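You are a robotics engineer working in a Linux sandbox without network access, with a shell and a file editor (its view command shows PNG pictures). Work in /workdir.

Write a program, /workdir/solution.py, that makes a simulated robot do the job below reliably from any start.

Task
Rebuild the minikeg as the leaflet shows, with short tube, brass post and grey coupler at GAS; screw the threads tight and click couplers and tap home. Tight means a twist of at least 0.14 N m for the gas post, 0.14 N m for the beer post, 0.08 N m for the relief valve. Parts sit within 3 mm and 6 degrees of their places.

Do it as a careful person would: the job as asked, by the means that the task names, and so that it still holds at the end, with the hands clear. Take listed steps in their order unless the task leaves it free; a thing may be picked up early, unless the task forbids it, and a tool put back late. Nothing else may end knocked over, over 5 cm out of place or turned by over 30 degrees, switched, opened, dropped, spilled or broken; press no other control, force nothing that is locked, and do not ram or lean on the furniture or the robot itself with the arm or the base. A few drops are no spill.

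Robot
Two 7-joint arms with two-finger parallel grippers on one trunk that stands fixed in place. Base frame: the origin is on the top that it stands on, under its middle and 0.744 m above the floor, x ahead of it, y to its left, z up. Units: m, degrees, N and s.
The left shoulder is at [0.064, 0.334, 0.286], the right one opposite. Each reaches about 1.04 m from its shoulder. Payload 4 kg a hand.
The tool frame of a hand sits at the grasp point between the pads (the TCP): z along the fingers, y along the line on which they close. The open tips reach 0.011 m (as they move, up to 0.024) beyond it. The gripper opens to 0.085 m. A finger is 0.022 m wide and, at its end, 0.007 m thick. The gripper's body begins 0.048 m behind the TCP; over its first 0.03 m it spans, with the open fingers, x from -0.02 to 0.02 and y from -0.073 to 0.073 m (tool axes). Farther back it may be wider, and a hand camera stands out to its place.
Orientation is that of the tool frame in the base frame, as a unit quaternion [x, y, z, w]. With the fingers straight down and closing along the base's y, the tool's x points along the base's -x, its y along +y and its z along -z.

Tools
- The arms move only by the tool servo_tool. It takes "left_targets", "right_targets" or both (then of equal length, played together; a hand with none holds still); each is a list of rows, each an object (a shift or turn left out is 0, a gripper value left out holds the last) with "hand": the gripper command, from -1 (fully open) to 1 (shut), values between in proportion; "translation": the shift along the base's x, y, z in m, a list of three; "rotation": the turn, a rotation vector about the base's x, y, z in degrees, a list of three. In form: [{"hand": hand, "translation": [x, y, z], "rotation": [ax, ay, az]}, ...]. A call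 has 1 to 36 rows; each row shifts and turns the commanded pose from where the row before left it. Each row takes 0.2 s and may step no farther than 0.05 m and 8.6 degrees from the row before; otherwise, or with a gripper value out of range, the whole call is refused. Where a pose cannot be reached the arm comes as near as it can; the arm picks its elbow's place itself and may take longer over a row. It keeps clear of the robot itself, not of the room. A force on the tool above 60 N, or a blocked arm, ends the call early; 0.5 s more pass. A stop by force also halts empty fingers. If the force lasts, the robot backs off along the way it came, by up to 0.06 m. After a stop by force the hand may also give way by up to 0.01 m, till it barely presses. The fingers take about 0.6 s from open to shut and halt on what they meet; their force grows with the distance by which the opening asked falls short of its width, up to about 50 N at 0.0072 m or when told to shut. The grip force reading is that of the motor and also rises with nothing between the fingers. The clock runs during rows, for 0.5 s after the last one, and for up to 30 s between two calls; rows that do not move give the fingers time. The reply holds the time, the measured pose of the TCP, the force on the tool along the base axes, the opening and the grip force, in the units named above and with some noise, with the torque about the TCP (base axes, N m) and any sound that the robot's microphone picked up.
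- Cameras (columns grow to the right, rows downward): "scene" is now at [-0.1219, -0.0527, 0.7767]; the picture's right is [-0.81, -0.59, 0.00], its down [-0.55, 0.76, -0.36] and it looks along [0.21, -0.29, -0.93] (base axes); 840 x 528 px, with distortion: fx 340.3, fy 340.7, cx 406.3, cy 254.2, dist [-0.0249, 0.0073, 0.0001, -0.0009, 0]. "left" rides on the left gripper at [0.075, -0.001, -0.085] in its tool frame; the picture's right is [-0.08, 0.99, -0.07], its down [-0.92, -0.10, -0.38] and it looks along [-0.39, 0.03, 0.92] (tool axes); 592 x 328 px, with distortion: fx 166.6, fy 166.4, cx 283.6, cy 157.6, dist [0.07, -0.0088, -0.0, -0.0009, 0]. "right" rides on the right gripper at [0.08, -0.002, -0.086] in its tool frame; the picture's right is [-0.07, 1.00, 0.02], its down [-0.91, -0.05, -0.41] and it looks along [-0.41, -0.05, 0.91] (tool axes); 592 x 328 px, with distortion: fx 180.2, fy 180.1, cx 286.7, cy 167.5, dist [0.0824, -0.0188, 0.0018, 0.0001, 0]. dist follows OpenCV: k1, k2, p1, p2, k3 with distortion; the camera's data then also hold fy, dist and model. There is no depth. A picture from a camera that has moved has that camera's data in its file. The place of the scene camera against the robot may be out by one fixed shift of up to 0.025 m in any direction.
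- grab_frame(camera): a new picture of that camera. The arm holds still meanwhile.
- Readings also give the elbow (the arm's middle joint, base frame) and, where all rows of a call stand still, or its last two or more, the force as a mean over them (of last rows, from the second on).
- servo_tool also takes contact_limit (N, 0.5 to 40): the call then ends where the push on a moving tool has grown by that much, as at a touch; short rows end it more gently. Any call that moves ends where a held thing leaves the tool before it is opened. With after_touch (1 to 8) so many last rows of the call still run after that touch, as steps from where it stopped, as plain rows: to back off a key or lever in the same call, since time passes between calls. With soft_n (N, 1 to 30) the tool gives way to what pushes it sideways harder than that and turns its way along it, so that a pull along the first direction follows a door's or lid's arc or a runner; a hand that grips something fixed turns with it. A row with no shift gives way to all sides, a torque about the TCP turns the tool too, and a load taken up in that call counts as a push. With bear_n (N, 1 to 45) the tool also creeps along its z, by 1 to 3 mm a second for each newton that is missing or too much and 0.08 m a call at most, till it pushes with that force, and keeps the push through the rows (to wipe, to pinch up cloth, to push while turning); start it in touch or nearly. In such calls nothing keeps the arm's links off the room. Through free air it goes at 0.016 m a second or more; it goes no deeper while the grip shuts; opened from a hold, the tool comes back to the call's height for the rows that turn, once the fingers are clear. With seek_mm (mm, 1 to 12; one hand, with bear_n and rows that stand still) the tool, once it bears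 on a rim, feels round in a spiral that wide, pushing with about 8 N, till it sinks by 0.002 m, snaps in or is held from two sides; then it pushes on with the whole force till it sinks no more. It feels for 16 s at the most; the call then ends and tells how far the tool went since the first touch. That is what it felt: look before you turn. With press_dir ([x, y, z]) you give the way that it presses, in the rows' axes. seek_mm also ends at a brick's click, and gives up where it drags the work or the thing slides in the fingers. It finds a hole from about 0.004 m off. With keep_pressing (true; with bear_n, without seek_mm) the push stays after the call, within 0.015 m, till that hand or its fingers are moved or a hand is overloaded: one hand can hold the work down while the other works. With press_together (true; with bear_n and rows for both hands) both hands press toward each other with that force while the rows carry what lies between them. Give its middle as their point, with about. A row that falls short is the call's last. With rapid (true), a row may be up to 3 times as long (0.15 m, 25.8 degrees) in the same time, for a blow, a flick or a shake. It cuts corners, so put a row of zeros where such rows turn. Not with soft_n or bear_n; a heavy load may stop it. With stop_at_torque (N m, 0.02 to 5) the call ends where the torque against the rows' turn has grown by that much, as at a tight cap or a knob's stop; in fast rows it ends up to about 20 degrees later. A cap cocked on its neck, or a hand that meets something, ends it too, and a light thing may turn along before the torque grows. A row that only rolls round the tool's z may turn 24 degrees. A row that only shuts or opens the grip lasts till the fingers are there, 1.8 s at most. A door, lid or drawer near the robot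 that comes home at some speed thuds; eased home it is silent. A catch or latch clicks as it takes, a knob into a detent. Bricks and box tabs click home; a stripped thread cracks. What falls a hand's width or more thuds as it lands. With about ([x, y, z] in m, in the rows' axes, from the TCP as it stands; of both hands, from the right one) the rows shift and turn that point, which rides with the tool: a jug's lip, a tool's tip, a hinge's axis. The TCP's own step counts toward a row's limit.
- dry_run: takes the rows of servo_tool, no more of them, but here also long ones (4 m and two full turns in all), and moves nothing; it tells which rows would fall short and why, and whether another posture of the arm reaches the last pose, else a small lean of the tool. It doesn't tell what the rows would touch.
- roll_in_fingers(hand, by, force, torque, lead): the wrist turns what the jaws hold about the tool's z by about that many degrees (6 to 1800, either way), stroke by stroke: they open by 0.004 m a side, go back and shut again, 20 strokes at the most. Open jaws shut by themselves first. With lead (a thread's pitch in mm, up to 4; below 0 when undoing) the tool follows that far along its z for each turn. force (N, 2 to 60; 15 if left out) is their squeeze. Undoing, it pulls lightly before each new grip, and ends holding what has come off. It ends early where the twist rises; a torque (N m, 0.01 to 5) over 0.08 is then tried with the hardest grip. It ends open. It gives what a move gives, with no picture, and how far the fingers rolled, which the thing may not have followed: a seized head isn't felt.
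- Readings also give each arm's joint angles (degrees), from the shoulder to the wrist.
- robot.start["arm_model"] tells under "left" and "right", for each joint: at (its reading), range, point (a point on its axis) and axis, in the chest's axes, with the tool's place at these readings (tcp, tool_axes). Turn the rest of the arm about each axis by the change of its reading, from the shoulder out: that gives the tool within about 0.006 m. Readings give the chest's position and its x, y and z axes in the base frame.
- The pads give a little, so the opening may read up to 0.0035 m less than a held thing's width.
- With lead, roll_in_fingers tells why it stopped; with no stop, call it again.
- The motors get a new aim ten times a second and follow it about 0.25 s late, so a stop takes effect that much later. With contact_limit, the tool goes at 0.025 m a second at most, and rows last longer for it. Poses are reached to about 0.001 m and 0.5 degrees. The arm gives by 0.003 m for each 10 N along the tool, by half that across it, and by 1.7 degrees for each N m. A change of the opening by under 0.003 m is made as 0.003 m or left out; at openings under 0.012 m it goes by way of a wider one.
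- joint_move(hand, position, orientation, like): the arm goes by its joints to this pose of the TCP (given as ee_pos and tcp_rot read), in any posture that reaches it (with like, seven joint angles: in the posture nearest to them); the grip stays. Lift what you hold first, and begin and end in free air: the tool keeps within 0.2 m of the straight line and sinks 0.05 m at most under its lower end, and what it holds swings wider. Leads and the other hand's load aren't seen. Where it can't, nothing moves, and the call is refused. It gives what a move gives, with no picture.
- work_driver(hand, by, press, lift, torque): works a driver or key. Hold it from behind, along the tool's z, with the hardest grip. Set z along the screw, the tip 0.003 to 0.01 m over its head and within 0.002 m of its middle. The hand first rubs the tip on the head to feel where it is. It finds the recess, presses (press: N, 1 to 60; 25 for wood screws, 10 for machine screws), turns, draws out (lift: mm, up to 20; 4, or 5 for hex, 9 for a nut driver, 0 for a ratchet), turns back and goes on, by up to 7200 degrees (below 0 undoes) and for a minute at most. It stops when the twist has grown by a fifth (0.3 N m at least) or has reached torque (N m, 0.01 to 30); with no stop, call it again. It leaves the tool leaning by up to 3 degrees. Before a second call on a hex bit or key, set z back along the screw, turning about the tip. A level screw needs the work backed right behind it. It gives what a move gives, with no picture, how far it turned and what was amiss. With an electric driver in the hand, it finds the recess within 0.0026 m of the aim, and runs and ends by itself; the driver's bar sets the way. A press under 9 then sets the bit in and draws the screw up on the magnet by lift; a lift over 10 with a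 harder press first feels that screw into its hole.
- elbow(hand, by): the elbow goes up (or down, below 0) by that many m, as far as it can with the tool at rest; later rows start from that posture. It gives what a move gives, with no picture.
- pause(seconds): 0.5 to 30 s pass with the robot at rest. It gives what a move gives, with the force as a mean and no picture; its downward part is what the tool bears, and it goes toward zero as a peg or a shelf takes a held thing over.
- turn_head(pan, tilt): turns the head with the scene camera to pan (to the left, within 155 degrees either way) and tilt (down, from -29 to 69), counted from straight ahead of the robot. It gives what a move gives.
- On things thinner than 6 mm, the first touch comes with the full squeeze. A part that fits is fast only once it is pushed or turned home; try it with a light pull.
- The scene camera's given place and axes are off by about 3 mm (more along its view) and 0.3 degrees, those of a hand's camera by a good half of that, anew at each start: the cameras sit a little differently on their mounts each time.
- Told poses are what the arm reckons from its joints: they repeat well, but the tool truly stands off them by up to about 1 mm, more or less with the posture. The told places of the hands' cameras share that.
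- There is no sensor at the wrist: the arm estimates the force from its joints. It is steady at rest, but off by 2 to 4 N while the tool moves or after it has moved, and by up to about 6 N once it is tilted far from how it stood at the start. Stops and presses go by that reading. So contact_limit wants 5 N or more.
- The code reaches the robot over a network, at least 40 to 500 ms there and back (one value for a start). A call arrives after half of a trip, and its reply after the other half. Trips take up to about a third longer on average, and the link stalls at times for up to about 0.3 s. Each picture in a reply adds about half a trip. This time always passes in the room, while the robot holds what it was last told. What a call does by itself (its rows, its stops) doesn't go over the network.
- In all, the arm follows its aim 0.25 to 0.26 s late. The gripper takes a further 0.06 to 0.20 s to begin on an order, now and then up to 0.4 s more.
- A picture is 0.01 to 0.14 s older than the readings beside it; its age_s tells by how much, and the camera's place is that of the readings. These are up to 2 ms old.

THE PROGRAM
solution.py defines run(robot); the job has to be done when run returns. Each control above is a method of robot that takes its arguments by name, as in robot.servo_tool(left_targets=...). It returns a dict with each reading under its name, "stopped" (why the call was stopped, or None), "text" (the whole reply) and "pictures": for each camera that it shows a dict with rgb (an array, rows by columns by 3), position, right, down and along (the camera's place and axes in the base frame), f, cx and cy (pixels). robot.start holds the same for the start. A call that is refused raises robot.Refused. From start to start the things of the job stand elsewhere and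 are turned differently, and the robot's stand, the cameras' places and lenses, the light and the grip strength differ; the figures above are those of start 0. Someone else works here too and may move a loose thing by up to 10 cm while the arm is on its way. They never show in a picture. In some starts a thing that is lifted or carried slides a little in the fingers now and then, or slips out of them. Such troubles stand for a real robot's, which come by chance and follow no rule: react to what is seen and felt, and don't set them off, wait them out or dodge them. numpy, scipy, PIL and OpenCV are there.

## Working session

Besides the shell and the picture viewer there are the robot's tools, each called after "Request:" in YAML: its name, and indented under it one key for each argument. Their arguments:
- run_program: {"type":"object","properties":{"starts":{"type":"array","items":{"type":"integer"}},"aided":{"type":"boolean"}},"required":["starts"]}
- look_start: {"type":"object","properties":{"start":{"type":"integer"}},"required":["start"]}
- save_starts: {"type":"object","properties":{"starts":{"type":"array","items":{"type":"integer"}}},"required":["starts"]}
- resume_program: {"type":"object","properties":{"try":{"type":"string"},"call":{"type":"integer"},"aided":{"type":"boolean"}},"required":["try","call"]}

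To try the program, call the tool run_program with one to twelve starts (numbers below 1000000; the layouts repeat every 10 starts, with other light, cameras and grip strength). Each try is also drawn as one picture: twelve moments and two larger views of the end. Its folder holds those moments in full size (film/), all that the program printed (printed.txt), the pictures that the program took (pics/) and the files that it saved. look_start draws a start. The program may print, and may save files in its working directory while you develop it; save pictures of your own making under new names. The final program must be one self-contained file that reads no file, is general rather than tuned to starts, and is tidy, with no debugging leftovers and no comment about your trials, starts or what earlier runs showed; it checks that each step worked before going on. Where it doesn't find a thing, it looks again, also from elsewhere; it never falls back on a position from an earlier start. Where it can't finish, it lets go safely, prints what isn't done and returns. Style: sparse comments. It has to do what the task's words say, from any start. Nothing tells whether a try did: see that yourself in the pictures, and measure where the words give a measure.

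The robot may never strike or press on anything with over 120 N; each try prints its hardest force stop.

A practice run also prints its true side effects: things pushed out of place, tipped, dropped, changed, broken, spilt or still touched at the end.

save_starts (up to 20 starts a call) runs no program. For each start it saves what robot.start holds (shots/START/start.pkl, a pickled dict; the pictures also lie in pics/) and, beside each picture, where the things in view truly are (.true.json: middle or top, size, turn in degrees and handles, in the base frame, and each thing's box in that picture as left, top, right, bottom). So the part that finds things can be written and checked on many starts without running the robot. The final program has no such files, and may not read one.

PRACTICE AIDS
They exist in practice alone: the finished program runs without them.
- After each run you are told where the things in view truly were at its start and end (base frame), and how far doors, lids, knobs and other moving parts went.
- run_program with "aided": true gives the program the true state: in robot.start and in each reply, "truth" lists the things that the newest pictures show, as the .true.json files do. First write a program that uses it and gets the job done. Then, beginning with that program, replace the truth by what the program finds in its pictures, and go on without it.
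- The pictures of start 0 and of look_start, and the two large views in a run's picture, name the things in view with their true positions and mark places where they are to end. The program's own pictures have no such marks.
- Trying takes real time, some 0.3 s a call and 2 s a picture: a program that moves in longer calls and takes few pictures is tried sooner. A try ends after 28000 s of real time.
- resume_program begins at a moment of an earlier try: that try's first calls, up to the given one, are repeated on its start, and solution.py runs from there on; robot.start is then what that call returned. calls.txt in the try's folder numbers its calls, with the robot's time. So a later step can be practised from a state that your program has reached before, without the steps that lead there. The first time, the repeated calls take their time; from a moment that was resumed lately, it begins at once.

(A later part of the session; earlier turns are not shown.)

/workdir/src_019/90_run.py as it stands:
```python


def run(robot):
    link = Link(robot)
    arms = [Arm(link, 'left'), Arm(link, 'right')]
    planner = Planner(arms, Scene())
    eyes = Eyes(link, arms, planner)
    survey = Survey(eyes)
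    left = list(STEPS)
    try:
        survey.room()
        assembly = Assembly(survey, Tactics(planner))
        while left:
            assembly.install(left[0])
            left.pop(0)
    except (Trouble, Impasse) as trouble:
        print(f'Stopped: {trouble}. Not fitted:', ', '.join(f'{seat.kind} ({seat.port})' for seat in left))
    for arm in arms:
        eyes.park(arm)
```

```bash
cd /workdir; cat src/60_survey.py
```

```text
# ---------------------------------------------------------------- looking round

BUSY = 1.15


@dataclass(eq=False)
class Site:
    """Where a part may be: within a radius of a spot, or in a hole that deep; and how likely that is."""
    spot: np.ndarray
    radius: float
    promise: float
    depth: float = 0.0

    @property
    def wide(self):
        return self.radius > 0.05

    def obstacle(self, kinds):
        if self.wide:
            return column(self.spot, self.radius, 0.05)
        height = max(LENGTH[part.kind] - part.buried for part, _ in stances([*kinds, 'poppet'], self.spot, self.depth))
        return column(self.spot, 0.045, height)


class Survey:
    """Finds the keg, the furniture and the parts, and finds them again when they have moved."""

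    def __init__(self, eyes):
        self.eyes, self.arms, self.planner, self.scene = eyes, eyes.arms, eyes.planner, eyes.scene
        self.leads, self.sweeps_left = [], 2

    def room(self):
        eyes, scene = self.eyes, self.scene
        behind = Obstacle(pose([-0.7, 0, 0]), np.array([0.5, 2, 2]))
        scene.unknown = [behind, column([0, 0, 0], 2, 0.26)]
        for arm in self.arms:
            eyes.park(arm)
        overviews = [eyes.from_head(pan) for pan in (-50, 50, 0)]
        sightings = [find_keg(view, KEG, np.array([0.3, 0, 0]), (0.5, 0.9), 0.015) for view in overviews]
        share, rough = max(sightings, key=lambda sighting: sighting[0])
        for spot in np.array([[0.3, -0.3, 0], [0.3, 0, 0], [0.3, 0.3, 0], [0.3, -0.6, 0], [0.3, 0.6, 0]]):
            if share < 0.42:
                share, rough = find_keg(eyes.look(spot + KEG_TOP * UP, 0.3, 15), KEG, spot, (0.35, 0.35), 0.01)
        if share < 0.42:
            raise Impasse('the keg is not in sight')
        scene.keg = raised(rough, -rough[2, 3])
        scene.unknown = [behind] + [Obstacle(pose(scene.keg[:3, 3]) @ spin('z', turn) @ pose([1.2, 0, 0]), np.array([1, 2, 0.28]))
                                    for turn in range(0, 360, 90)]
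        views = self.calibrate()
        for view, (share, T) in zip(overviews, sightings):
            view.T = pose((scene.keg - (T if share > 0.42 else rough))[:3, 3]) @ view.T
        for view in views + overviews:
            view.mask(scene.furniture(), scene.table_z)
        for _ in range(4):
            scene.table = find_table(views + overviews, scene, [arm.base for arm in self.arms])
            share, leaflet = find_leaflet(views + overviews, scene)
            if share > 0.45:
                break
            views.append(eyes.look(scene.keg[:3, 3], 0.45, 25, unlike=views[-2:]))
        else:
            raise Impasse('the leaflet is not in sight')
        scene.leaflet = leaflet
        scene.unknown = [column([0, 0, scene.table_z], 2, 0.135)]
        views = eyes.sweep(scene.keg[:3, 3], 0.53, views, 12)
        scene.blocks = find_blocks(views, scene)
        self.leads = self.holes() + self.busy_sites(views, Site(scene.keg[:3, 3], 0.51, 0))
        self.search()

    def calibrate(self):
        """Fits the keg's pose and the true places of the hands' cameras to views from all round and to a touch."""
        scene, views, poses = self.scene, [], []
        for arm in self.arms:
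            taken = []
            for slant in (15, 15, 35, 35):
                try:
                    taken.append(self.eyes.look(scene.keg[:3, 3] + 0.16 * UP, 0.18, slant, [arm], taken))
                except Trouble:
                    continue
                share, T = find_keg(taken[-1], KEG, scene.keg[:3, 3], (0.16, 0.16), 0.01)
                if share > 0.4:
                    views.append(taken[-1])
                    poses.append(T)
        if len(views) < 3:
            raise Trouble('the hands do not see the keg')
        scene.keg = min(poses, key=lambda T: sum(np.abs(T - other).sum() for other in poses)).copy()
        scene.keg[:3, 3] = np.median([T[:3, 3] for T in poses], axis=0)

        def keg(x):
            return pose(x[:3]) @ scene.keg @ spin('z', x[3])

        def fix(x, arm):
            return pose(*x[4:].reshape(2, 2, 3)[self.arms.index(arm)])

        def adjust(height_spread):
            sights = [(v, KEG_PORTS, lambda x, v=v: v.tool @ inverse(v.tool @ fix(x, v.arm)) @ keg(x)) for v in views]
            return refine(sights, [0.005, 0.005, height_spread, 1] + [0.003] * 12, (6, 5, 4, 3, 2, 1.5, 1.2, 1.2))
        scene.keg = keg(adjust(0.01))
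        scene.keg[2, 3] = self.touch_boss() - BOSS_TOP * MM
        x = adjust(0.1 * MM)
        scene.keg, scene.table_z = keg(x), keg(x)[2, 3]
        for view in views:
            view.arm.camera_fix = fix(x, view.arm)
            view.T = view.tool @ view.arm.camera_fix @ inverse(view.tool) @ view.T
        return views

    def touch_boss(self):
        """Height of the keg's bosses, felt with shut fingers."""
        tops = [apply(self.scene.keg, PORTS[name] + BOSS_TOP * MM * UP) for name in ('GAS', 'BEER')]
        goals = [from_above(top + (tip_reach(0) + 7 * MM) * UP, a) for top in tops for a in range(0, 360, 30)]
        ways = [way for arm in self.arms for way in self.planner.approaches(arm, goals, arm.opening, 0.025)]
        way = self.eyes.go(sorted(ways, key=lambda way: way.cost + self.eyes.effort(way)))
        arm = way.arm
        arm.set_opening(0)
        arm.settle(way.goal)
        touched = arm.lower(15 * MM)
        height = arm.tool[2, 3] - tip_reach(0)
        arm.rise(0.035)
        arm.set_opening(WIDE)
        if not touched:
            raise Trouble('the keg is not where it was seen')
        return height

    def needed(self):
        """The kinds of parts that must be lying about."""
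        accounted = [*self.scene.fitted] + [arm.load for arm in self.arms if arm.load]
        return Counter(seat.kind for seat in STEPS) - Counter(thing.kind for thing in accounted)

    def missing(self):
        return list((self.needed() - Counter(part.kind for part in self.scene.loose)).elements())

    def note(self, part):
        """Adds a loose part; of too many alike, the least certain is dropped. Of two posts, the yellower is the brass one."""
        loose = self.scene.loose
        loose.append(part)
        kinds = POSTS if part.kind in POSTS else [part.kind]
        alike = sorted((other for other in loose if other.kind in kinds), key=lambda other: -other.evidence)
        if len(alike) > sum(self.needed()[kind] for kind in kinds):
            loose.remove(alike.pop())
        if len(alike) == len(kinds) == 2:
            for other, kind in zip(sorted(alike, key=lambda other: -other.yellow), POSTS):
                loose[loose.index(other)] = replace(other, kind=kind)

    def holes(self):
        return [Site(apply(block.T, [x, 0, block.half[2]]), 0.005, 2 if block.half[2] > 0.015 else 0.2, 2 * block.half[2] - 4 * MM)
                for block in self.scene.blocks if block.half[1] > block.half[2] for x in (-0.062, 0, 0.062)]

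    def busy_sites(self, views, area):
        """The spots in an area that look as if a part lay there, and a few that might."""
        scene = self.scene
        for view in views:
            view.mask(scene.furniture(), scene.table_z)
        known = [o for part in scene.loose for o in part.obstacles(6 * MM)]
        spots = busy_spots(views, scene, scene.blocks + [arm.plate for arm in self.arms] + known)
        sites = [Site(spot, 0.028, min(score, BUSY)) for score, spot in spots if flat_distance(spot, area.spot) < area.radius + 0.04]
        return sites[:min(sum(site.promise == BUSY for site in sites), len(self.missing())) + 3]

    def lose(self, spot):
        """Notes that a part has gone astray near a spot."""
        spot = np.array([*spot[:2], self.scene.table_z])
        self.leads += [Site(spot, 0.16, BUSY - 0.02), Site(spot, 0.32, 0.9)]

    def search(self):
        """Follows the leads, the likeliest first and the whole table last, till all parts are accounted for."""
        scene = self.scene
        site = Site(scene.table[:3, 3], 0.8, 0)
        self.leads += [site] * (self.sweeps_left > 0)
        try:
            while self.leads and self.missing():
                scene.unknown = [lead.obstacle(self.missing()) for lead in self.leads if lead.promise or len(self.leads) == 1]
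                site = max(self.leads, key=lambda lead: lead.promise - 0.01 * flat_distance(lead.spot, site.spot))
                self.leads.remove(site)
                with suppress(Trouble):
                    self.follow(site)
        finally:
            self.leads, scene.unknown = [], []

    def follow(self, site):
        scene = self.scene
        if site.wide:
            views = self.eyes.sweep(site.spot, site.radius, least=5 if site.promise else 10)
            self.sweeps_left -= not site.promise
            self.review(views)
            self.leads += self.busy_sites(views, site)
        elif all(o.distance(site.spot + 0.012 * UP) > 0.01 for part in scene.loose for o in part.obstacles()):
            part = self.examine(site, self.missing() + [part.kind for part in scene.loose if not part.buried and site.promise <= BUSY])
            if part:
                self.note(part)
            elif site.promise >= BUSY and not site.depth:
                self.lose(site.spot)

    def examine(self, site, kinds):
        """The part, of one of these kinds, that close-ups show at a site."""
        options, views = stances(sorted(set(kinds)), site.spot, site.depth), []
        aim = site.spot + (0.03 if site.depth else 0.015) * UP
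        known = [o for part in self.scene.loose for o in part.obstacles(2 * MM)]
        solid = known + self.scene.furniture() * (not site.depth)
        for slant in (15, 35, 35, 15) if options else ():
            views.append(self.eyes.look(aim, 0.145, slant, unlike=views))
            views[-1].mask(known, self.scene.table_z)
            if len(views) > 1:
                guesses = [g for g in recognise(views, options, site.radius) if all(o.distance(g.spine).min() > 0 for o in solid)]
                share = guesses and min(guesses[0].share, support(views[-1:], guesses[0].solids, guesses[0].T)[0] + 0.1)
                if not share or share < GONE:
                    break
                if share > FOUND and guesses[0].evidence > 35 and (len(views) == 4 or not in_doubt(guesses)):
                    return guesses[0]
        return None

    def review(self, views):
        """Forgets the loose parts that the views show to be gone."""
        for part in list(self.scene.loose):
            near = [view for view in views if view.shows(part.middle[None], 0.25)[0]]
            if near:
                T = best_shift(near, part.solids, part.T, disc(3 * MM, MM))[1]
                share, length = support(near, part.solids, T)
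                if share < GONE and length > 60:
                    self.doubt(part)

    def doubt(self, part):
        """Has a part looked for afresh, beginning where it was thought to be."""
        if part in self.scene.loose:
            self.scene.loose.remove(part)
        hole = [site for site in self.holes() if flat_distance(site.spot, part.middle) < 0.01]
        self.leads.append(replace(hole[0], promise=2) if hole else Site(np.array([*part.middle[:2], self.scene.table_z]), 0.02, 2))

    def confirm(self, arm, part):
        """Corrects a loose part's pose by a picture from the hand that is about to take it."""
        view = self.eyes.from_hand(arm, part.middle[2])
        self.review([view])
        if part not in self.scene.loose:
            raise Trouble(f'the {part.kind} is no longer where it was')
        part.T = polish([view], replace(part, T=best_shift([view], part.solids, part.T, disc(3 * MM, 0.6 * MM))[1]), MM, 0.1 * MM).T

    def sight_keg(self, view):
        """Corrects the keg's pose by a picture; tells whether it still stands about there."""
        scene, solids = self.scene, self.scene.keg_solids()
        rough = best_shift([view], solids, scene.keg, disc(5 * MM, MM))[1]
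        T = fit_level([view], solids, rough, [2 * MM, 2 * MM, 0.01 * MM, 0.5], (3, 2, 1.5, 1.2))
        if support([view], solids, T)[0] < 0.38:
            return False
        scene.keg = T
        return True

    def follow_keg(self):
        """Finds the keg again after it has been moved."""
        scene, views = self.scene, []
        for _ in range(3):
            views.append(self.eyes.look(scene.keg[:3, 3] + 0.16 * UP, 0.25, 25, unlike=views))
            share, T = find_keg(views[-1], scene.keg_solids(), scene.keg[:3, 3], (0.16, 0.16), 0.01 * MM)
            if share > 0.38:
                scene.keg = T
                return
        raise Trouble('the keg is not in sight')

    def look_at_keg(self, point, unlike):
        view = self.eyes.look(point, 0.17, 30, unlike=unlike)
        if not self.sight_keg(view):
            self.follow_keg()
        return view

    def shows_seated(self, view, seat):
        """Whether a picture shows a poppet's stem at its seat, or a tube's flange over the dark hole of its boss."""
        if seat.kind == 'poppet':
            stem = SHAPES['poppet'][1:2]
            vote, T = best_shift([view], stem, seat.at(self.scene, seat.home), disc(1.6 * MM, 0.5 * MM))
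            return view.shows(apply(T, stem[0].corners)).mean() > 0.45 and vote > 0.17 * support([view], stem, T)[1]
        mouth = disc(8 * MM, 0.7 * MM)
        points, radii = apply(seat.at(self.scene, BOSS_TOP), mouth), np.linalg.norm(mouth, axis=1)
        light = sample(view.rgb, view.project(points)).mean(1)
        return view.shows(points).all() and np.percentile(light[radii < 4.5 * MM], 75) > 0.7 * np.median(light[radii > 6 * MM])

    def audit(self, view):
        """Checks that the unsecured parts are in their seats, with more looks where this picture leaves a doubt."""
        for seat in self.scene.unsecured():
            views = [view]
            while not self.shows_seated(views[-1], seat):
                if len(views) == 4:
                    print(f'The {seat.kind} is missing from the {seat.port} port')
                    del self.scene.fitted[seat]
                    self.lose(seat.at(self.scene, 0)[:3, 3])
                    break
                views.append(self.look_at_keg(seat.at(self.scene, 170)[:3, 3], views[1:]))

    def spout_error(self, seat):
        """Degrees by which a fitted part is turned from its place."""
        views = []
        for _ in range(2):
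            views.append(self.look_at_keg(apply(seat.at(self.scene, seat.home), [0.025, 0, 0.03]), views))
        part = Part(seat.kind, seat.at(self.scene, seat.home))
        part = polish(views, turned_tries(views, part, range(-45, 46, 3), disc(2 * MM, 0.7 * MM))[0][1])
        return heading((inverse(seat.at(self.scene, 0)) @ part.T)[:3, 0]) if part.share > FOUND else 0.0

    def sag(self, arm):
        """How much farther out along its axis than thought the hand's camera shows what the hand holds."""
        view, T = View(self.eyes.picture(arm.name)), arm.tool @ inverse(arm.camera_fix) @ arm.load.T
        half, tip = arm.opening / 2 / MM, tip_reach(arm.opening) / MM
        pads = [box([-11, y - 4, tip - 45], [11, y + 4, tip], place=inverse(arm.load.T), weight=0) for y in (-half - 4, half + 4)]
        solids = SHAPES[arm.load.kind] + pads
        rough = best_shift([view], solids, T, np.outer(np.arange(-4, 12, 0.4) * MM, -T[:3, 2]))[1]
        fine = refine([(view, solids, lambda x: rough @ pose(x * UP))], [MM], (2, 1.5, 1.2))[0]
        return -(inverse(T) @ rough)[2, 3] - fine
```

```bash
cd /workdir; cat src/70_handling.py src/80_assembly.py src/90_run.py
```

```text
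# ---------------------------------------------------------------- taking hold of parts

# Where a part is gripped: height along its axis, width there, and how far the fingertips may reach past that point (mm).
STANDING_GRIP = {'relief valve': (18, 20, 6), 'short tube': (43.3, 16, 4), 'long tube': (126.3, 16, 4), 'poppet': (31, 5.8, 8),
                 'gas post': (15, 26, 9), 'beer post': (15, 26, 9), 'gas coupler': (24, 28.8, 10), 'beer coupler': (24, 28.8, 10),
                 'tap': (28, 19.8, 8)}
LYING_GRIP = {'relief valve': (18, 20, 7), 'short tube': (27, 8.6, 5), 'long tube': (105, 8.6, 5), 'poppet': (21, 12, 4),
              'gas post': (16, 30, 7), 'beer post': (16, 30, 7), 'gas coupler': (14, 33, 6), 'beer coupler': (25, 28.8, 8),
              'tap': (56, 13, 5)}
SLIM, SPOUTED = ('short tube', 'long tube', 'poppet', 'tap'), ('gas coupler', 'tap')
PAD_HALF, SLACK, HOVER = 11 * MM, 14 * MM, 0.07


@dataclass
class Grip:
    """A way to hold a part: the part's pose in the tool's frame, its width between the pads, and the opening to come in with."""
    kind: str
    T: np.ndarray
    width: float
    opening: float
    cost: float

    @property
    def slant(self):
        """Degrees between the hand and the part's axis; zero from straight above its top."""
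        return degrees_between(self.T[:3, 2], -UP)

    def free_length(self):
        """How far the part's foot stands out below the fingertips."""
        return apply(inverse(self.T), [[x, 0, tip_reach(self.width)] for x in (-PAD_HALF, PAD_HALF)])[:, 2].min()

    def can_stand(self):
        """Whether the hand can stand the part on the table."""
        balls = hand_balls(self.opening)
        return self.kind not in ('long tube', 'tap') and (apply(inverse(self.T), balls[:, :3])[:, 2] - balls[:, 3]).min() > 2 * MM


def make_grips(part, options, slack):
    """Grips from a band on the part, the direction of the hand's x, its lean and its cant, leaving out those too near the table."""
    found, floor = [], part.foot + part.buried
    for height, width, past, direction, lean, cant, cost in options:
        tool = from_above(apply(part.T, [0, 0, height * MM]), direction) @ spin('x', cant) @ spin('y', lean)
        dip = np.abs(tool[2, :2]) @ [PAD_HALF, (width * MM + slack) / 2 + 7 * MM]
        past = min(past * MM, (tool[2, 3] - floor - 1.5 * MM - dip) / -tool[2, 2])
        if past > 1.4 * MM:
            held = inverse(tool @ pose([0, 0, past - tip_reach(width * MM)])) @ part.T
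            found.append(Grip(part.kind, held, width * MM, width * MM + slack, cost + np.clip(1 - past / (4 * MM), 0, 1)))
    return found


def grips(part, slack, cants=(0,)):
    """The ways to grip a resting part across its axis."""
    kind, axis = part.kind, part.T[:3, 2]
    if abs(axis[2]) < 0.7:
        leans = (0, 10, -10, 20, -20, 30, -30, 40, -40)
        return make_grips(part, [(*LYING_GRIP[kind], heading(axis) + turn, lean, cant, abs(cant) / 20)
                                 for turn in (0, 180) for lean in leans for cant in cants], slack)
    (height, width, past), leans = STANDING_GRIP[kind], (0, 15, -15, 30, -30, 45, 60)
    if axis[2] < 0:
        height, width, past, leans = min(height, LENGTH[kind] / MM - 15), 8.6 if 'tube' in kind else width, 2, (60, 70)
    turns = (0, 180) if kind in SPOUTED else range(30, 390, 60 if kind in POSTS else 30)
    return make_grips(part, [(height, width, past + 5 * ('tube' in kind and not lean), heading(part.T[:3, 0]) + turn, lean, 0, abs(lean) / 40)
                             for turn in turns for lean in leans], slack)


def awkward_grips(part):
    """Grips for a part that lies hemmed in: with the hand canted, or from end to end."""
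    if abs(part.T[2, 2]) > 0.7:
        return []
    length = LENGTH[part.kind] / MM
    ends = [(length / 2, length, 7, heading(part.T[:3, 2]) + turn, lean, 0, 3) for turn in (90, 270) for lean in range(-40, 41, 10)]
    return grips(part, SLACK / 2, (10, -10, 20, -20)) + make_grips(part, ends * (part.kind not in SLIM), SLACK / 2)


def laid_down(grip):
    """The part's orientation once the hand has tipped it on to its side."""
    axis = grip.T[:3, 2]
    lean = (np.degrees(np.arctan2(axis[2], axis[0])) + 90) % 180 - 90
    return from_above([0, 0, 0], 0) @ spin('y', lean) @ grip.T


@dataclass
class Move:
    """A way to pick a part up, and the poses in which it may be set down; none if it goes to the keg."""
    way: Approach
    grip: Grip
    places: list = None


class Tactics:
    """Chooses the arm, the grip and, where needed, a place on the table to change the grip."""

    def __init__(self, planner):
        self.planner, self.arms, self.scene = planner, planner.arms, planner.scene

    def pickups(self, part, options):
        moves = []
        for opening in {grip.opening for grip in options}:
            alike = [grip for grip in options if grip.opening == opening]
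            for arm in self.arms:
                ways = self.planner.approaches(arm, [part.T @ inverse(g.T) for g in alike], opening, HOVER, skip=[part])
                moves += [Move(way, alike[way.index]) for way in ways]
        return sorted(moves, key=lambda move: move.way.cost + move.grip.cost)

    def setdowns(self, arm, grip, places, skip=()):
        return self.planner.approaches(arm, [T @ inverse(grip.T) for T in places], grip.opening, HOVER, grip, skip)

    def stroke(self, arm, posture, opening, seat):
        """Degrees, in whole flats of a hexagon, by which the hand is free to roll clockwise from a posture."""
        postures = posture + np.outer(np.radians(np.arange(0, 131, 10)), np.eye(7)[6]) * np.sign(arm.axes[6] @ arm.tool_axes[:, 2])
        gaps = np.minimum(*self.planner.clearance(arm, postures, opening, None, self.scene.below(seat)))
        free = (gaps > 0) & (np.abs(postures[:, 6]) < arm.high[6] - 0.1)
        return max(np.cumprod(free).sum() - 2, 0) // 6 * 60

    def fittings(self, arm, grip, seat, part=None):
        """Ways to bring a held part to its seat."""
        if grip.slant > (95 if grip.kind in SLIM else 1) or abs(grip.T[1, 2]) > 0.3:
            return []
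        lowest = max(seat.home, seat.rim + 1.5 - grip.free_length() / MM) if grip.kind in SLIM else seat.home
        turns = [0] if grip.kind in SPOUTED and grip.slant < 1 else range(0, 360, 15)
        goals = [seat.at(self.scene, lowest) @ spin('z', turn) @ inverse(grip.T) for turn in turns]
        ways, skip = [], self.scene.below(seat) + [part]
        for headroom in (30, 12):
            ways = ways or self.planner.approaches(arm, goals, grip.opening, (seat.clear + headroom - lowest) * MM, grip, skip)
        if grip.kind in TWISTS:
            strokes = [self.stroke(arm, way.posture, grip.opening, seat) for way in ways]
            ways = [replace(way, cost=way.cost + 240 / stroke) for way, stroke in zip(ways, strokes) if stroke]
        return sorted(ways, key=lambda way: way.cost)

    def spots(self, part, count=8):
        """Clear places on the table, the roomiest first."""
        points = apply(self.scene.table, disc(0.7, 0.025))
        points = points[(self.scene.inside_table(points) > 0.08) & (points[:, 0] > 0.1)]
        points[:, 2] = self.scene.table_z
        things = self.scene.obstacles([part]) + MAST + [column(arm.base, 0.2, 0.3) for arm in self.arms]
        room = np.min([o.distance(points + 0.02 * UP) for o in things] + [self.scene.inside_table(points) - 0.03], axis=0)
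        reach = np.array([flat_distance(points, arm.base) for arm in self.arms])
        worth = np.minimum(room, 0.1) - 0.15 * np.abs(reach - 0.45).mean(0) - 0.03 * flat_distance(points, part.middle)
        roomy = room > LENGTH[part.kind] / 2 + 0.02
        chosen = []
        for point in points[roomy][np.argsort(-worth[roomy])]:
            if len(chosen) < count and all(flat_distance(point, other) > 0.09 for other in chosen):
                chosen.append(point)
        return chosen

    def choose(self, part, seat):
        """The best next move for a part that has a clear path onward; awkward grips come last."""
        for options in (grips(part, SLACK), grips(part, SLACK / 2), awkward_grips(part)):
            moves = self.pickups(part, options)
            for scheme in (self.to_seat, self.to_stand, self.to_lie) if moves else ():
                for move, onward in islice(scheme(part, moves, seat), 6):
                    if any(len(self.planner.route(way.arm, move.way.hover, way.hover, move.grip.width, move.grip)) for way in onward[:3]):
                        return move
        return None

    def to_seat(self, part, moves, seat):
        """Moves that take the part straight to its seat, each with its ways there."""
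        def cost(move):
            return move.way.cost + move.grip.cost + (9 + move.grip.slant / 20) * (move.grip.slant > 1)
        found = []
        for move in sorted(moves, key=cost):
            if sum(other.way.arm is move.way.arm for other, _ in found) < 3 and (ways := self.fittings(move.way.arm, move.grip, seat, part)):
                found.append((move, ways))
        return sorted(found, key=lambda option: cost(option[0]) + option[1][0].cost)

    def reachable(self, part, places, takers):
        """Those of the places from which one of the arms can take the part with its grip."""
        good = {way.index for arm, grip in takers for way in self.setdowns(arm, grip, places, [part])}
        return [places[i] for i in sorted(good)]

    def to_stand(self, part, moves, seat):
        """Moves that stand the part where a hand can take it straight to its seat."""
        moves = [move for move in moves if move.grip.can_stand()]
        upright = [grip for grip in grips(Part(part.kind, np.eye(4)), SLACK) if grip.slant < 1]
        takers = [(arm, grip) for arm in self.arms for grip in upright[::len(upright) // 2] if moves and self.fittings(arm, grip, seat)]
        places = self.reachable(part, [pose(spot) @ spin('z', turn) for spot in self.spots(part) for turn in range(0, 360, 30)], takers)
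        for move in moves:
            if ways := self.setdowns(move.way.arm, move.grip, places, [part]):
                yield replace(move, places=places), ways

    def to_lie(self, part, moves, seat):
        """Moves that lay the part where a hand can take it with a better grip."""
        spots = self.spots(part)
        for move in moves[:12]:
            lying = Part(part.kind, part.T if abs(part.T[2, 2]) < 0.7 else laid_down(move.grip))
            lying = Part(part.kind, pose([*-lying.middle[:2], -lying.foot]) @ lying.T)
            places = [pose(spot) @ spin('z', turn) @ lying.T for spot in spots for turn in range(0, 360, 30)]
            places = [places[way.index] for way in self.setdowns(move.way.arm, move.grip, places, [part])]
            takers = [(arm, grip) for arm in self.arms for grip in grips(lying, SLACK)
                      if places and (grip.can_stand() or self.fittings(arm, grip, seat))]
            if places := self.reachable(part, places, takers):
                yield replace(move, places=places), self.setdowns(move.way.arm, move.grip, places, [part])


# ---------------------------------------------------------------- putting the keg together

PECKS = [np.zeros(3)] + [radius * MM * np.array([np.cos(a), np.sin(a), 0])
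                         for radius, count in ((1.1, 6), (2.2, 12)) for a in np.arange(count) * 2 * np.pi / count]
PITCH, FIRM_GIVE = 1.5, 14 * MM


class Assembly:
    """Takes the parts to their seats, in the leaflet's order, and makes them fast."""

    def __init__(self, survey, tactics):
        self.survey, self.tactics = survey, tactics
        self.eyes, self.arms, self.scene = survey.eyes, survey.arms, survey.scene
        self.origin, self.first_sag = None, 0.0

    def complete(self):
        rounds, troubles = Counter(), Counter()
        while self.scene.empty_seats():
            seat = self.scene.empty_seats()[0]
            rounds[seat] += 1
            if rounds[seat] > 14 or max(troubles.values(), default=0) > 4:
                raise Impasse(f'the {seat.kind} could not be fitted')
            try:
                self.advance(seat)
            except Trouble as trouble:
                print(f'Trouble with the {seat.kind}: {trouble}')
                troubles[seat, str(trouble)] += 1
                self.recover()

    def advance(self, seat):
        """Fits a part, or sets it down where it can be gripped better."""
        self.survey.search()
        parts = [part for part in self.scene.loose if part.kind == seat.kind]
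        if not parts:
            raise Impasse(f'the {seat.kind} is not in sight')
        for part in parts:
            if move := self.tactics.choose(part, seat):
                self.pick(part, move)
                return self.set_down(move.way.arm, move.places) if move.places else self.fit(move.way.arm, seat)
        self.survey.doubt(parts[0])
        raise Trouble('no way to pick it up')

    def recover(self):
        """Leaves both hands empty and clear of things."""
        for arm in self.arms:
            with suppress(Trouble):
                foot = apply(arm.tool, arm.load.T[:3, 3] if arm.load else np.zeros(3))
                if foot[2] < 0.3:
                    in_keg = arm.load and flat_distance(foot, self.scene.keg[:3, 3]) < KEG_RADIUS
                    arm.rise(max(0.05, 0.18 - foot[2] if in_keg else 0))
                if arm.load:
                    self.set_down(arm, [self.origin])
            with suppress(Trouble):
                if arm.load:
                    self.check_grip(arm)
                    arm.feel(raised(arm.aim, self.scene.table_z - arm.aim[2, 3]))
                    self.put_off(arm)

    def pick(self, part, move):
        arm, grip = move.way.arm, move.grip
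        arm.set_opening(grip.opening)
        self.eyes.go([move.way])
        self.survey.confirm(arm, part)
        goal = part.T @ inverse(grip.T)
        arm.settle(raised(goal, HOVER))
        if not arm.feel(goal):
            self.survey.doubt(part)
            raise Trouble('the hand met something on its way down')
        arm.set_opening(0)
        if not -5 * MM < arm.opening - grip.width < 3 * MM:
            self.survey.doubt(part)
            arm.set_opening(grip.opening)
            raise Trouble('the fingers did not close on it')
        self.scene.loose.remove(part)
        arm.load, self.origin = grip, part.T
        self.first_sag = np.clip(self.survey.sag(arm), 0, 2 * MM)
        arm.rise(HOVER)

    def check_grip(self, arm):
        if arm.opening < 2 * MM:
            self.survey.lose(arm.tool[:3, 3])
            arm.load = None
            raise Trouble('it is no longer in the hand')

    def set_down(self, arm, places):
        self.check_grip(arm)
        way = self.eyes.go(self.tactics.setdowns(arm, arm.load, places))
        arm.feel(raised(way.goal, 6 * MM))
        self.put_off(arm)

    def put_off(self, arm):
        """Lets go of the held part on what is just below it."""
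        arm.lower(0.016)
        grip, arm.load = arm.load, None
        self.survey.doubt(Part(grip.kind, arm.tool @ grip.T))
        arm.set_opening(grip.opening)
        arm.rise(HOVER)

    def fit(self, arm, seat):
        scene = self.scene
        target, view = self.line_up(arm, seat)
        if not all(self.survey.shows_seated(view, other) for other in scene.unsecured() if other.port == seat.port):
            self.survey.audit(view)
            if scene.empty_seats()[0] != seat:
                raise Trouble('what goes under it is missing')
            target = self.line_up(arm, seat)[0]
        if not (self.insert(arm, seat, target) or self.insert(arm, seat, self.line_up(arm, seat)[0])):
            raise Trouble('it does not go in')
        grip, arm.load = arm.load, None
        if seat.kind in PUSH_FITS and grip.slant > 1:
            scene.loose.append(Part(seat.kind, self.homed(seat, arm.tool @ grip.T), SINKS[seat.kind]))
        else:
            if seat.home < seat.rests:
                (self.screw if seat.kind in TWISTS else self.press)(arm, seat, grip)
            scene.fitted[seat] = inverse(scene.keg) @ self.homed(seat, arm.tool @ grip.T)
        arm.set_opening(grip.opening)
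        arm.rise(HOVER)
        view = self.eyes.from_hand(arm, scene.table_z + 0.151)
        self.survey.sight_keg(view)
        self.survey.audit(view)
        if seat in scene.fitted and seat.kind in SPOUTED:
            self.align(arm, seat, grip)

    def homed(self, seat, T):
        """The pose of a part that is home in its seat, and turned as in T."""
        return pose(seat.at(self.scene, seat.home)[:3, 3]) @ spin('z', heading(T[:3, 0]))

    def line_up(self, arm, seat):
        """Brings the held part over its seat; gives the lowest pose to which the hand can take it, and a picture."""
        scene = self.scene
        for _ in range(3):
            way = self.eyes.go(self.tactics.fittings(arm, arm.load, seat))
            self.check_grip(arm)
            target = inverse(scene.keg) @ way.goal @ arm.load.T
            slid = self.survey.sag(arm) - self.first_sag
            if slid > 1.2 * MM:
                arm.load = replace(arm.load, T=arm.load.T @ pose(-slid * UP))
            view = self.eyes.from_hand(arm, scene.table_z + 0.151)
            if self.survey.sight_keg(view):
                return scene.keg @ target, view
            self.survey.follow_keg()
        raise Trouble('the keg is not where it was seen')

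    def insert(self, arm, seat, target):
        """Lowers the held part into its seat, pecking round for the opening; tells whether it is in."""
        lowest = (target[2, 3] - self.scene.table_z) / MM
        floor, over = max(seat.rests, lowest), seat.rim + 4.5
        entry = min(seat.rim - floor, 9)

        def at(height, offset=0):
            return pose(offset + (height - lowest) * MM * UP) @ target @ inverse(arm.load.T)

        def foot():
            return ((arm.tool @ arm.load.T)[2, 3] - self.scene.table_z) / MM
        height = seat.clear + 10
        for offset in PECKS:
            arm.settle(at(height, offset))
            if arm.feel(at(over, offset)):
                arm.lower((over - seat.rim + entry) * MM)
            if foot() < seat.rim - entry / 2:
                if foot() > floor + 8:
                    arm.feel(at(floor + 3, offset))
                arm.lower((foot() - lowest) * MM)
                return True
            height = max(foot() + 2, over)
            arm.slide(at(height, offset))
        arm.settle(at(seat.clear + 10))
        return False

    def screw(self, arm, seat, grip):
        start, travel = arm.aim, seat.rests - seat.home
        stroke = max(int(self.tactics.stroke(arm, arm.joints, grip.opening, seat)), 60)
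        for rolled in range(stroke, 3600, stroke):
            if stopped := arm.roll(stroke, TWISTS[seat.kind], PITCH):
                break
            arm.slide(raised(start, -min(PITCH * rolled / 360, travel - 1) * MM))
        if 'nothing' in stopped:
            self.survey.lose(start[:3, 3])
            raise Trouble('it has fallen off its thread')
        if 'twist' not in stopped or PITCH * rolled / 360 < travel - 3:
            raise Impasse(f'the {seat.kind} does not screw down tight')

    def press(self, arm, seat, grip):
        """Pushes a part till it clicks: by the grip first, then with shut fingers on its top."""
        before = arm.link.clicks
        above = raised(arm.aim, LENGTH[seat.kind] - grip.free_length() + 0.01)
        for _ in range(3):
            bottom = arm.tool[2, 3] - 0.02
            while arm.link.clicks <= before and arm.give < FIRM_GIVE and arm.tool[2, 3] > bottom:
                arm.slide(raised(arm.aim, -1.5 * MM))
            arm.ease_off()
            arm.set_opening(grip.opening)
            if arm.link.clicks > before:
                return
            arm.settle(above)
            arm.set_opening(0)
        raise Impasse(f'the {seat.kind} does not click home')

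    def align(self, arm, seat, grip):
        """Turns a fitted part till its spout points the way that the leaflet shows."""
        for _ in range(3):
            error = self.survey.spout_error(seat)
            if abs(error) < 3.5:
                return
            self.eyes.go(self.tactics.fittings(arm, grip, replace(seat, clear=seat.home + LENGTH[seat.kind] / MM)))
            self.survey.sight_keg(self.eyes.from_hand(arm, self.scene.table_z + 0.151))
            found, wanted = (seat.at(self.scene, seat.home) @ spin('z', turn) @ inverse(grip.T) for turn in (error, 0))
            arm.settle(raised(found, HOVER))
            if arm.feel(found):
                arm.set_opening(0)
                arm.slide(wanted, stop_at_torque=0.5)
                arm.set_opening(grip.opening)
            arm.rise(HOVER)
        print(f'The {seat.kind} may not point the right way')


def run(robot):
    link = Link(robot)
    arms, scene = [Arm(link, 'left'), Arm(link, 'right')], Scene()
    planner = Planner(arms, scene)
    survey = Survey(Eyes(link, arms, planner))
    assembly = Assembly(survey, Tactics(planner))
    try:
        survey.room()
        assembly.complete()
    except (Trouble, Impasse) as trouble:
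        print(f'Stopped: {trouble}. Not fitted:', ', '.join(f'{seat.kind} ({seat.port})' for seat in scene.empty_seats()))
        with suppress(Impasse):
            assembly.recover()
    for arm in arms:
        with suppress(Trouble, Impasse):
            survey.eyes.park(arm)
```

```bash
cd /workdir; cat src/log.py dev.py calls.py mk.sh ed.py; ls data; df -h . | tail -1
```

```text
import pickle, time as _time, traceback as _tb
np.set_printoptions(precision=1, suppress=True, linewidth=200)
REC = dict(pics=[], tag=[], calls=[], n=0)
NAMES = {'short dip tube': 'short tube', 'long dip tube': 'long tube', 'keg tap': 'tap'}
_G = {}
import builtins as _b
def print(*a):
    if 'f' not in _G: _G['f'] = open('log.txt', 'w')
    _b.print(*a, file=_G['f'], flush=True)
    if str(a[0]).startswith(('Trouble', 'Stopped', 'END', 'The ')): _b.print(*a)
_call = Link.call
def _logged(self, control, **a):
    REC['n'] += 1; _G['link'] = self
    if self.readings['clock'] > 3500: raise SystemError('dev time cap')
    reply = _call(self, control, **a)
    REC['calls'].append((REC['n'], control, a, '/'.join(REC['tag']), {k: v for k, v in reply.items() if k not in ('pictures', 'text')}))
    if control == 'grab_frame':
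        e = _G['eyes']; sc = e.scene
        REC['pics'].append(dict(camera=a['camera'], n=REC['n'], tag='/'.join(REC['tag']), truth=reply.get('truth'), read={k: v for k, v in self.readings.items() if k.endswith(('ee_pos', 'tcp_rot', 'width', 'angles', 'clock'))},
            load={m.name: m.load and dict(vars(m.load)) for m in e.arms}, fix={m.name: m.camera_fix for m in e.arms}, scene=(sc.table_z, sc.table, sc.leaflet, None if sc.keg is None else sc.keg.copy()),
            blocks=[(b.T, b.half) for b in sc.blocks], loose=[(p.kind, p.T, p.buried) for p in sc.loose], fitted=[(STEPS.index(s), T) for s, T in sc.fitted.items()]))
        for m in e.arms:
            if m.load and m.name == a['camera'] and reply.get('truth'): print('      load truth', m.load.kind, 'pic', len(REC['pics']), 'open %.1f' % (m.opening * 1000), _against(m.load.kind, m.tool @ m.load.T, m.tool))
    extra = [l for l in reply.get('text', '').split('\n') if l and not l.startswith(('clock', 'left_', 'right_', 'chest ', 'head pan', 'left joints allow', 'right joints allow', 'stops so far', 'strokes'))]
    if control == 'roll_in_fingers':
        m = _G['eyes'].arms[a['hand'] == 'right']; _G['rolled'] = _G.get('rolled', 0) + reply.get('fingers rolled', 0)
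        extra = [] if len(extra) == 1 and _G['rolled'] > 130 else extra + [f"sum {_G['rolled']} q7 {np.degrees(m.joints[6]):.0f} open {m.opening * 1000:.1f} at {m.tool[:3, 3] * 1000} F {m.reading('ft_force')}"]
    if extra and control != 'grab_frame': print('      [%d %s]' % (REC['n'], control), ' | '.join(extra)[:400])
    return reply
Link.call = _logged
def _against(kind, T, frame=np.eye(4)):
    ts = [t for t in _G['link'].readings.get('truth') or [] if NAMES.get(t['name'], t['name']) == kind]
    if not ts: return ''
    c = apply(T, [{'gas coupler': 0.0095, 'tap': 0.02}.get(kind, 0), 0, LENGTH[kind] / 2]); t = min(ts, key=lambda t: np.linalg.norm(t['centre'] - c))
    yaw = ' yaw %.0f' % ((t['yaw'] - 90 - heading(T[:3, 0]) + 180) % 360 - 180) if kind in SPOUTED and T[2, 2] > .9 else ''
    return f"true-mine {frame[:3, :3].T @ (t['centre'] - c) * 1000} tilt {t['tilt']}/{degrees_between(T[:3, 2], UP):.0f}{yaw}"
def _wrap(cls, name, before=None, after=None):
    f = getattr(cls, name, None)
    if f is None: return
    def g(self, *a, **k):
        REC['tag'].append(name)
        if before: print('  ' * (len(REC['tag']) - 1) + f"{name} t={_G['link'].readings['clock']:.0f} n={REC['n']} pic={len(REC['pics'])}", before(self, *a))
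        try: r = f(self, *a, **k)
        finally: REC['tag'].pop()
        if after: print('  ' * (len(REC['tag']) + 1) + name + ' ->', after(self, r, *a))
        return r
    setattr(cls, name, g)
_init = Eyes.__init__
def _eyes(self, link, *a): _G['eyes'] = self; _G['link'] = link; REC['start'] = dict(link.robot.start); _init(self, link, *a)
Eyes.__init__ = _eyes
def _part(p): return f"{p.kind} {p.middle * 1000} tilt {degrees_between(p.T[:3, 2], UP):.0f} share {p.share:.2f} ev {p.evidence:.0f} {_against(p.kind, p.T)}"
def _ex0(s, site, kinds): _G['known'] = list(s.scene.loose); return f'{site.spot * 1000} {site.depth:.3f} promise {site.promise:.2f}'
def _delta(A, B): return f"{(B - A)[:3, 3] * 1000} {np.degrees(turn_between(A, B))}"
def _keg(s, T):
    t = [t for t in _G['link'].readings.get('truth') or [] if t['name'] == 'party minikeg']
    return f"{T[:3, 3] * 1000} {heading(T[:3, 0]):.1f} " + (f"true {t[0]['centre'][:2]} {t[0]['foot_top_z'][0]} {t[0]['yaw']}" if t else '')
def _c0(s, arm, part): _G['T'] = part.middle; return ''
def _s0(s, *a): _G['rolled'] = 0; return ''
def _l0(s, arm, *a): _G['L'] = arm.load.T; return ''
_wrap(Survey, 'calibrate', lambda s: '', lambda s, r: _keg(s, s.scene.keg) + ''.join(' ' + _delta(np.eye(4), m.camera_fix) for m in s.arms))
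_wrap(Survey, 'touch_boss', None, lambda s, r: f'{r * 1000 - 153.4:.1f} seen {s.scene.keg[2, 3] * 1000:.1f}')
_wrap(Survey, 'search')
_wrap(Survey, 'busy_sites', lambda s, v, a: f'{a.spot * 1000} {a.radius} {s.missing()}', lambda s, r, *a: [round(float(q.promise), 2) for q in r])
_wrap(Survey, 'examine', _ex0, lambda s, r, *a: r and _part(r))
_wrap(Survey, 'confirm', _c0, lambda s, r, arm, p: f"moved {(p.middle - _G['T']) * 1000} {_against(p.kind, p.T)}")
def _k0(s, v): _G['K'] = s.scene.keg
_sk = Survey.sight_keg
def _sight(s, v):
    K = s.scene.keg; r = _sk(s, v); print('      sight_keg', r, _delta(K, s.scene.keg) + ' %.2f %.0f' % support([v], s.scene.keg_solids(), s.scene.keg)); return r
Survey.sight_keg = _sight
_wrap(Survey, 'sag', None, lambda s, r, arm: '%.1f' % (r * 1000))
_wrap(Survey, 'shows_seated', None, lambda s, r, v, seat: f'{seat.kind} {seat.port} {r}')
_wrap(Survey, 'spout_error', None, lambda s, r, seat: f'{r:.1f} ' + _against(seat.kind, seat.at(s.scene, seat.home)))
_wrap(Survey, 'audit')
_wrap(Survey, 'follow_keg', lambda s: '', lambda s, r: _keg(s, s.scene.keg))
_low = Arm.lower
def _lower(m, d):
    r = _low(m, d)
    if m.load and 'insert' in REC['tag']: print('        lower', r, 'foot', (inverse(_G['eyes'].scene.keg) @ m.tool @ m.load.T)[:3, 3] * 1000, 'F', m.reading('ft_force'), 'n', REC['n'])
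    return r
Arm.lower = _lower
_ease = Arm.ease_off
def _ease_off(m):
    if 'press' in REC['tag']: print('        pressed give %.1f' % (m.give * 1000), 'z %.1f' % (m.tool[2, 3] * 1000), 'F', m.reading('ft_force'))
    _ease(m)
Arm.ease_off = _ease_off
_wrap(Assembly, 'insert')
_wrap(Assembly, 'press', lambda s, arm, *a: 'z %.1f' % (arm.tool[2, 3] * 1000))
_wrap(Eyes, 'sweep')
_wrap(Assembly, 'advance', lambda s, seat: f'{seat.kind} {seat.port}')
_wrap(Assembly, 'pick', lambda s, p, m: f'{p.kind} {m.way.arm.name} slant {m.grip.slant:.0f} open {m.grip.opening * 1000:.0f} q {np.degrees(m.way.posture).round()}')
_wrap(Assembly, 'set_down', lambda s, *a: '')
_wrap(Assembly, 'fit', lambda s, *a: '', lambda s, r, arm, seat: _against(seat.kind, seat.at(s.scene, seat.home)))
_wrap(Assembly, 'screw', _s0)
_wrap(Assembly, 'recover', lambda s, *a: '')
_run = run
def run(robot):
    t0 = _time.process_time()
    try: _run(robot)
    except Exception: _tb.print_exc(file=__import__('sys').stdout); raise
    finally:
        pickle.dump(REC, open('rec.pkl', 'wb')); print('END t=%.0f calls %d pics %d cpu %.0f' % (_G['link'].readings['clock'], REC['n'], len(REC['pics']), _time.process_time() - t0))
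import glob, pickle, sys, os
for _f in sorted(glob.glob('/workdir/src/[1-8][0-9]_*.py')):
    exec(compile(open(_f).read(), _f, 'exec'))
def tool_of(r, h):
    T = pose(r[h + '_ee_pos']); T[:3, :3] = Rotation.from_quat(r[h + '_tcp_rot']).as_matrix(); return T
def load0(f, h):
    d = pickle.load(open(f, 'rb')); v = View(d, tool_of(d['read'], h) if h != 'scene' else None); v.d = d; return v
def overlay(v, items, at, half=45, sc=4, gamma=0.8, label='', flip=False, edges=False):
    u = v.project(np.array(at)); s = -sc if flip else sc
    M = np.array([[s, 0, sc * half - s * u[0]], [0, s, sc * half - s * u[1]]], float)
    src = v.rgb[:, :, ::-1]
    if edges:
        e = v.tensor[..., 0] + v.tensor[..., 2]; src = np.repeat((255 * e / (e + 12))[..., None], 3, 2)
    im = cv2.warpAffine(np.ascontiguousarray(src), M, (int(2 * half * sc),) * 2, flags=cv2.INTER_CUBIC)
    im = (255 * np.clip(im / 255., 0, 1) ** gamma).astype(np.uint8)
    for solids, T in items:
        _, uv, n, w, outer = v.edges_of(solids, T)
        ok = sample(v.usable, uv) > 0.9
        for p, o, k in zip(uv @ M[:, :2].T + M[:, 2], outer, ok):
            x, y = np.round(p).astype(int)
            if 0 <= x < im.shape[1] - 1 and 0 <= y < im.shape[0] - 1: im[y:y + 1, x:x + 1] = ((0, 255, 0) if o else (255, 255, 0)) if k else (0, 0, 255)
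    cv2.putText(im, label, (3, 14), 0, 0.45, (0, 255, 255), 1)
    return im
def grid(ims, n):
    ims = list(ims)
    while len(ims) % n: ims.append(ims[0] * 0)
    return np.vstack([np.hstack(ims[i:i + n]) for i in range(0, len(ims), n)])
import json
from PIL import Image
def sets(tag): return sorted(glob.glob(f'/workdir/data/{tag}_start*'), key=lambda s: int(s.split('start')[-1]))
CAMFIX = pickle.load(open('/workdir/camfix.pkl', 'rb'))
def picture_files(run):
    return [f for f in sorted(glob.glob(run + '/pics/*.png'), key=lambda f: int(os.path.basename(f).split('_')[0])) if not os.path.basename(f).startswith('000_')]
def read_picture(f):
    d = json.load(open(f[:-4] + '.json')); d['rgb'] = np.array(Image.open(f).convert('RGB')); return d
def load_set(run, want=lambda p: True, fixed=True):
    rec = pickle.load(open(run + '/rec.pkl', 'rb')); out = []
    files = picture_files(run); assert len(files) == len(rec['pics']), (len(files), len(rec['pics']))
    for f, p in zip(files, rec['pics']):
        if not want(p): continue
        h = p['camera']; d = read_picture(f)
        v = View(d, tool_of(p['read'], h) if h != 'scene' else None); v.cam, v.tag, v.read, v.truth, v.file, v.d = h, p['tag'], p['read'], p['truth'], f, d
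        v.opening = p['read'].get(h + '_gripper_width'); out.append(v)
        if h != 'scene' and fixed:
            v.T = v.tool @ CAMFIX[run[-2:], h] @ inverse(v.tool) @ v.T
            v.mask(finger_boxes(v.tool, v.opening), 0)
    return out, list(rec['truth'].values())
KIND = {'short dip tube': 'short tube', 'long dip tube': 'long tube', 'keg tap': 'tap'}
np.set_printoptions(precision=2, suppress=True, linewidth=170)
def closeups(run):
    V, truth = load_set(run, lambda p: '[' in p['tag'])
    z = [t for t in truth if t['name'] == 'party minikeg'][0]['foot_top_z'][0]
    for t in truth:
        W = [v for v in V if v.tag == t['name'] + str(t['centre'])]
        if W: yield KIND.get(t['name'], t['name']), t, W, z

class FakeRobot:
    Refused = RuntimeError
def fake(run):
    rec = pickle.load(open(run + '/rec.pkl', 'rb')); r = FakeRobot(); r.start = rec['start']; link = Link(r)
    return link, [Arm(link, 'left'), Arm(link, 'right')]
def layout_truth(run):
    n = int(run.split('start')[-1]) % 10
    return list(pickle.load(open(glob.glob(f'/workdir/runs/00[67]_start2{n}')[0] + '/rec.pkl', 'rb'))['truth'].values())
class Sim(FakeRobot):
    """kinematic stand-in with dummy pictures"""
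    def joint_move(self, hand, position, orientation, like):
        self.t += np.abs(np.array(like) - self.link.readings[hand + '_joint angles']).max() / 17 + 1
        return {'stopped': None, hand + '_ee_pos': position, hand + '_tcp_rot': orientation, hand + '_joint angles': like}
    def grab_frame(self, camera):
        p = dict(self.start['pictures'][camera]); self.t += 0.5; self.n += 1
        if camera != 'scene':
            M = tool_of(self.link.readings, camera) @ inverse(tool_of(self.start, camera))
            p['position'] = apply(M, p['position'])
            for k in ('right', 'down', 'along'): p[k] = M[:3, :3] @ p[k]
        return {'pictures': {camera: p}, 'stopped': None}
def sim(run):
    rec = pickle.load(open(run + '/rec.pkl', 'rb')); r = Sim(); r.start = rec['start']; link = r.link = Link(r); r.t = r.n = 0
    arms = [Arm(link, 'left'), Arm(link, 'right')]; scene = Scene(); planner = Planner(arms, scene); eyes = Eyes(link, arms, planner)
    if 'scene' in rec: scene.table_z, scene.table, scene.leaflet, scene.keg = rec['scene']
    return r, eyes, rec

def load_new(run, want=lambda p: True):
    """views of an e5 data set, masked as the program would; and the scene"""
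    r, eyes, rec = sim(run); files = picture_files(run); assert len(files) == len(rec['pics']); out = []
    for a in eyes.arms: a.camera_fix = rec['fix'][a.name]
    for f, p in zip(files, rec['pics']):
        if p['camera'] == 'scene' or not want(p): continue
        eyes.link.readings.update(p['read']); eyes.picture = lambda c: read_picture(f)
        v = eyes.from_hand(eyes.arms[p['camera'] == 'right'], eyes.scene.table_z); v.tag, v.truth, v.file = p['tag'], p['truth'], f; out.append(v)
    return out, eyes.scene
def load_closeups(run):
    V, scene = load_new(run, lambda p: '[' in p['tag']); scene.blocks = [Obstacle(*b) for b in pickle.load(open(run + '/blocks.pkl', 'rb'))]
    for t in layout_truth(run):
        W = [v for v in V if v.tag == t['name'] + str(t['centre'])]
        if W and 'block' not in t['name']: yield KIND.get(t['name'], t['name']), t, W, scene
def staged(run):
    r, eyes, rec = sim(run); scene = eyes.scene; scene.blocks = [Obstacle(*b) for b in pickle.load(open(run + '/blocks.pkl', 'rb'))]
    F = pickle.load(open('/workdir/fits0.pkl', 'rb')) + pickle.load(open('/workdir/fits1.pkl', 'rb'))
    for f in F:
        if f[0] == run:
            if f[1] == f[2]: scene.loose.append(Part(f[1], f[3], f[4]))
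            else:
                t = [t for t in layout_truth(run) if t['name'] == f[1]][0]; scene.loose.append(Part(f[1], pose([*t['centre'][:2], scene.table_z]) @ resting(f[1], 90, 0)))
    for a in eyes.arms: eyes.park(a)
    return r, eyes

class Replay:
    """pictures of a run logged by src/log.py"""
    def __init__(self, run):
        self.run = run; self.r, self.eyes, self.rec = sim(run); self.scene = self.eyes.scene; self.files = picture_files(run); self.pics = self.rec['pics'][:len(self.files)]
    def state(self, i):
        p, sc, e = self.pics[i], self.scene, self.eyes
        e.link.readings.update(p['read']); sc.table_z, sc.table, sc.leaflet, sc.keg = p['scene']; sc.blocks = [Obstacle(*b) for b in p['blocks']]
        sc.loose = [Part(*q) for q in p['loose']]; sc.fitted = {STEPS[q[0] if len(q) == 2 else k]: q[1] if len(q) == 2 else inverse(sc.keg) @ q[1] for k, q in enumerate(p['fitted'])}
        for a in e.arms: a.camera_fix = p['fix'][a.name]; a.load = p['load'][a.name] and Grip(**p['load'][a.name])
        return p
    def view(self, i, level=None, fix_from=None):
        p = self.state(i); e = self.eyes; e.picture = lambda c: read_picture(self.files[i])
        if fix_from is not None:
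            for a in e.arms: a.camera_fix = self.pics[fix_from]['fix'][a.name]
        if p['camera'] == 'scene':
            self.r.turn_head = lambda **k: {}; v = e.from_head(0)
        else: v = e.from_hand(e.arms[p['camera'] == 'right'], self.scene.table_z if level is None else level)
        v.p = p; return v
    def find(self, tag): return [i for i, p in enumerate(self.pics) if p['tag'].endswith(tag)]
import pickle, sys, numpy as np
np.set_printoptions(precision=1, suppress=True, linewidth=220)
rec = pickle.load(open(f'data/{sys.argv[1]}/rec.pkl', 'rb'))
for n, c, a, tag, r in rec['calls']:
    if any(int(s.split('-')[0]) <= n <= int(s.split('-')[-1]) for s in sys.argv[2:]):
        h = a.get('hand') or a.get('camera') or ('left' if 'left_targets' in a else 'right'); rows = a.get(h + '_targets', [])
        if h + '_ee_pos' not in r: print(n, c); continue
        sh = sum((np.array(w.get('translation', [0, 0, 0.])) for w in rows), np.zeros(3)) * 1000
        print(n, c[:5], h[0], len(rows), sh, {k: v for k, v in a.items() if k in ('contact_limit', 'bear_n', 'by')} or '', 'hand' if rows and 'hand' in rows[0] else '', 't', r['clock'], np.array(r[h + '_ee_pos']) * 1000, 'F', np.array(r[h + '_ft_force']), 'Tq', np.array(r[h + '_ft_torque']) * 100, 'w %.1f' % (r[h + '_gripper_width'] * 1000), r.get('heard') or '', (r['stopped'] or '')[:50])
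#!/bin/bash
cd /workdir; cat src/[1-9][0-9]_*.py "$@" > solution.py; python3 -m py_compile solution.py && wc -l solution.py
def edit(f, *pairs):
    s = open('/workdir/src/' + f).read()
    for a, b in zip(pairs[::2], pairs[1::2]):
        assert s.count(a) == 1, (f, a, s.count(a))
        s = s.replace(a, b)
    open('/workdir/src/' + f, 'w').write(s)
def between(f, a, b, new):
    s = open('/workdir/src/' + f).read()
    i = s.index(a); j = s.index(b, i + 1) if b else len(s)
    open('/workdir/src/' + f, 'w').write(s[:i] + new + s[j:])
013_start0
013_start1
013_start10
013_start13
013_start2
013_start3
013_start4
013_start5
013_start6
013_start7
013_start8
013_start9
016_start30
016_start31
016_start32
016_start33
016_start34
016_start35
016_start36
016_start37
016_start38
016_start39
017_start46
018_start40
018_start42
018_start44
018_start46
018_start48
019_start40
019_start41
019_start42
019_start44
019_start45
019_start47
020_start40
020_start43
020_start44
020_start46
/dev/vda        252G  4.5G   77G   6% /
```

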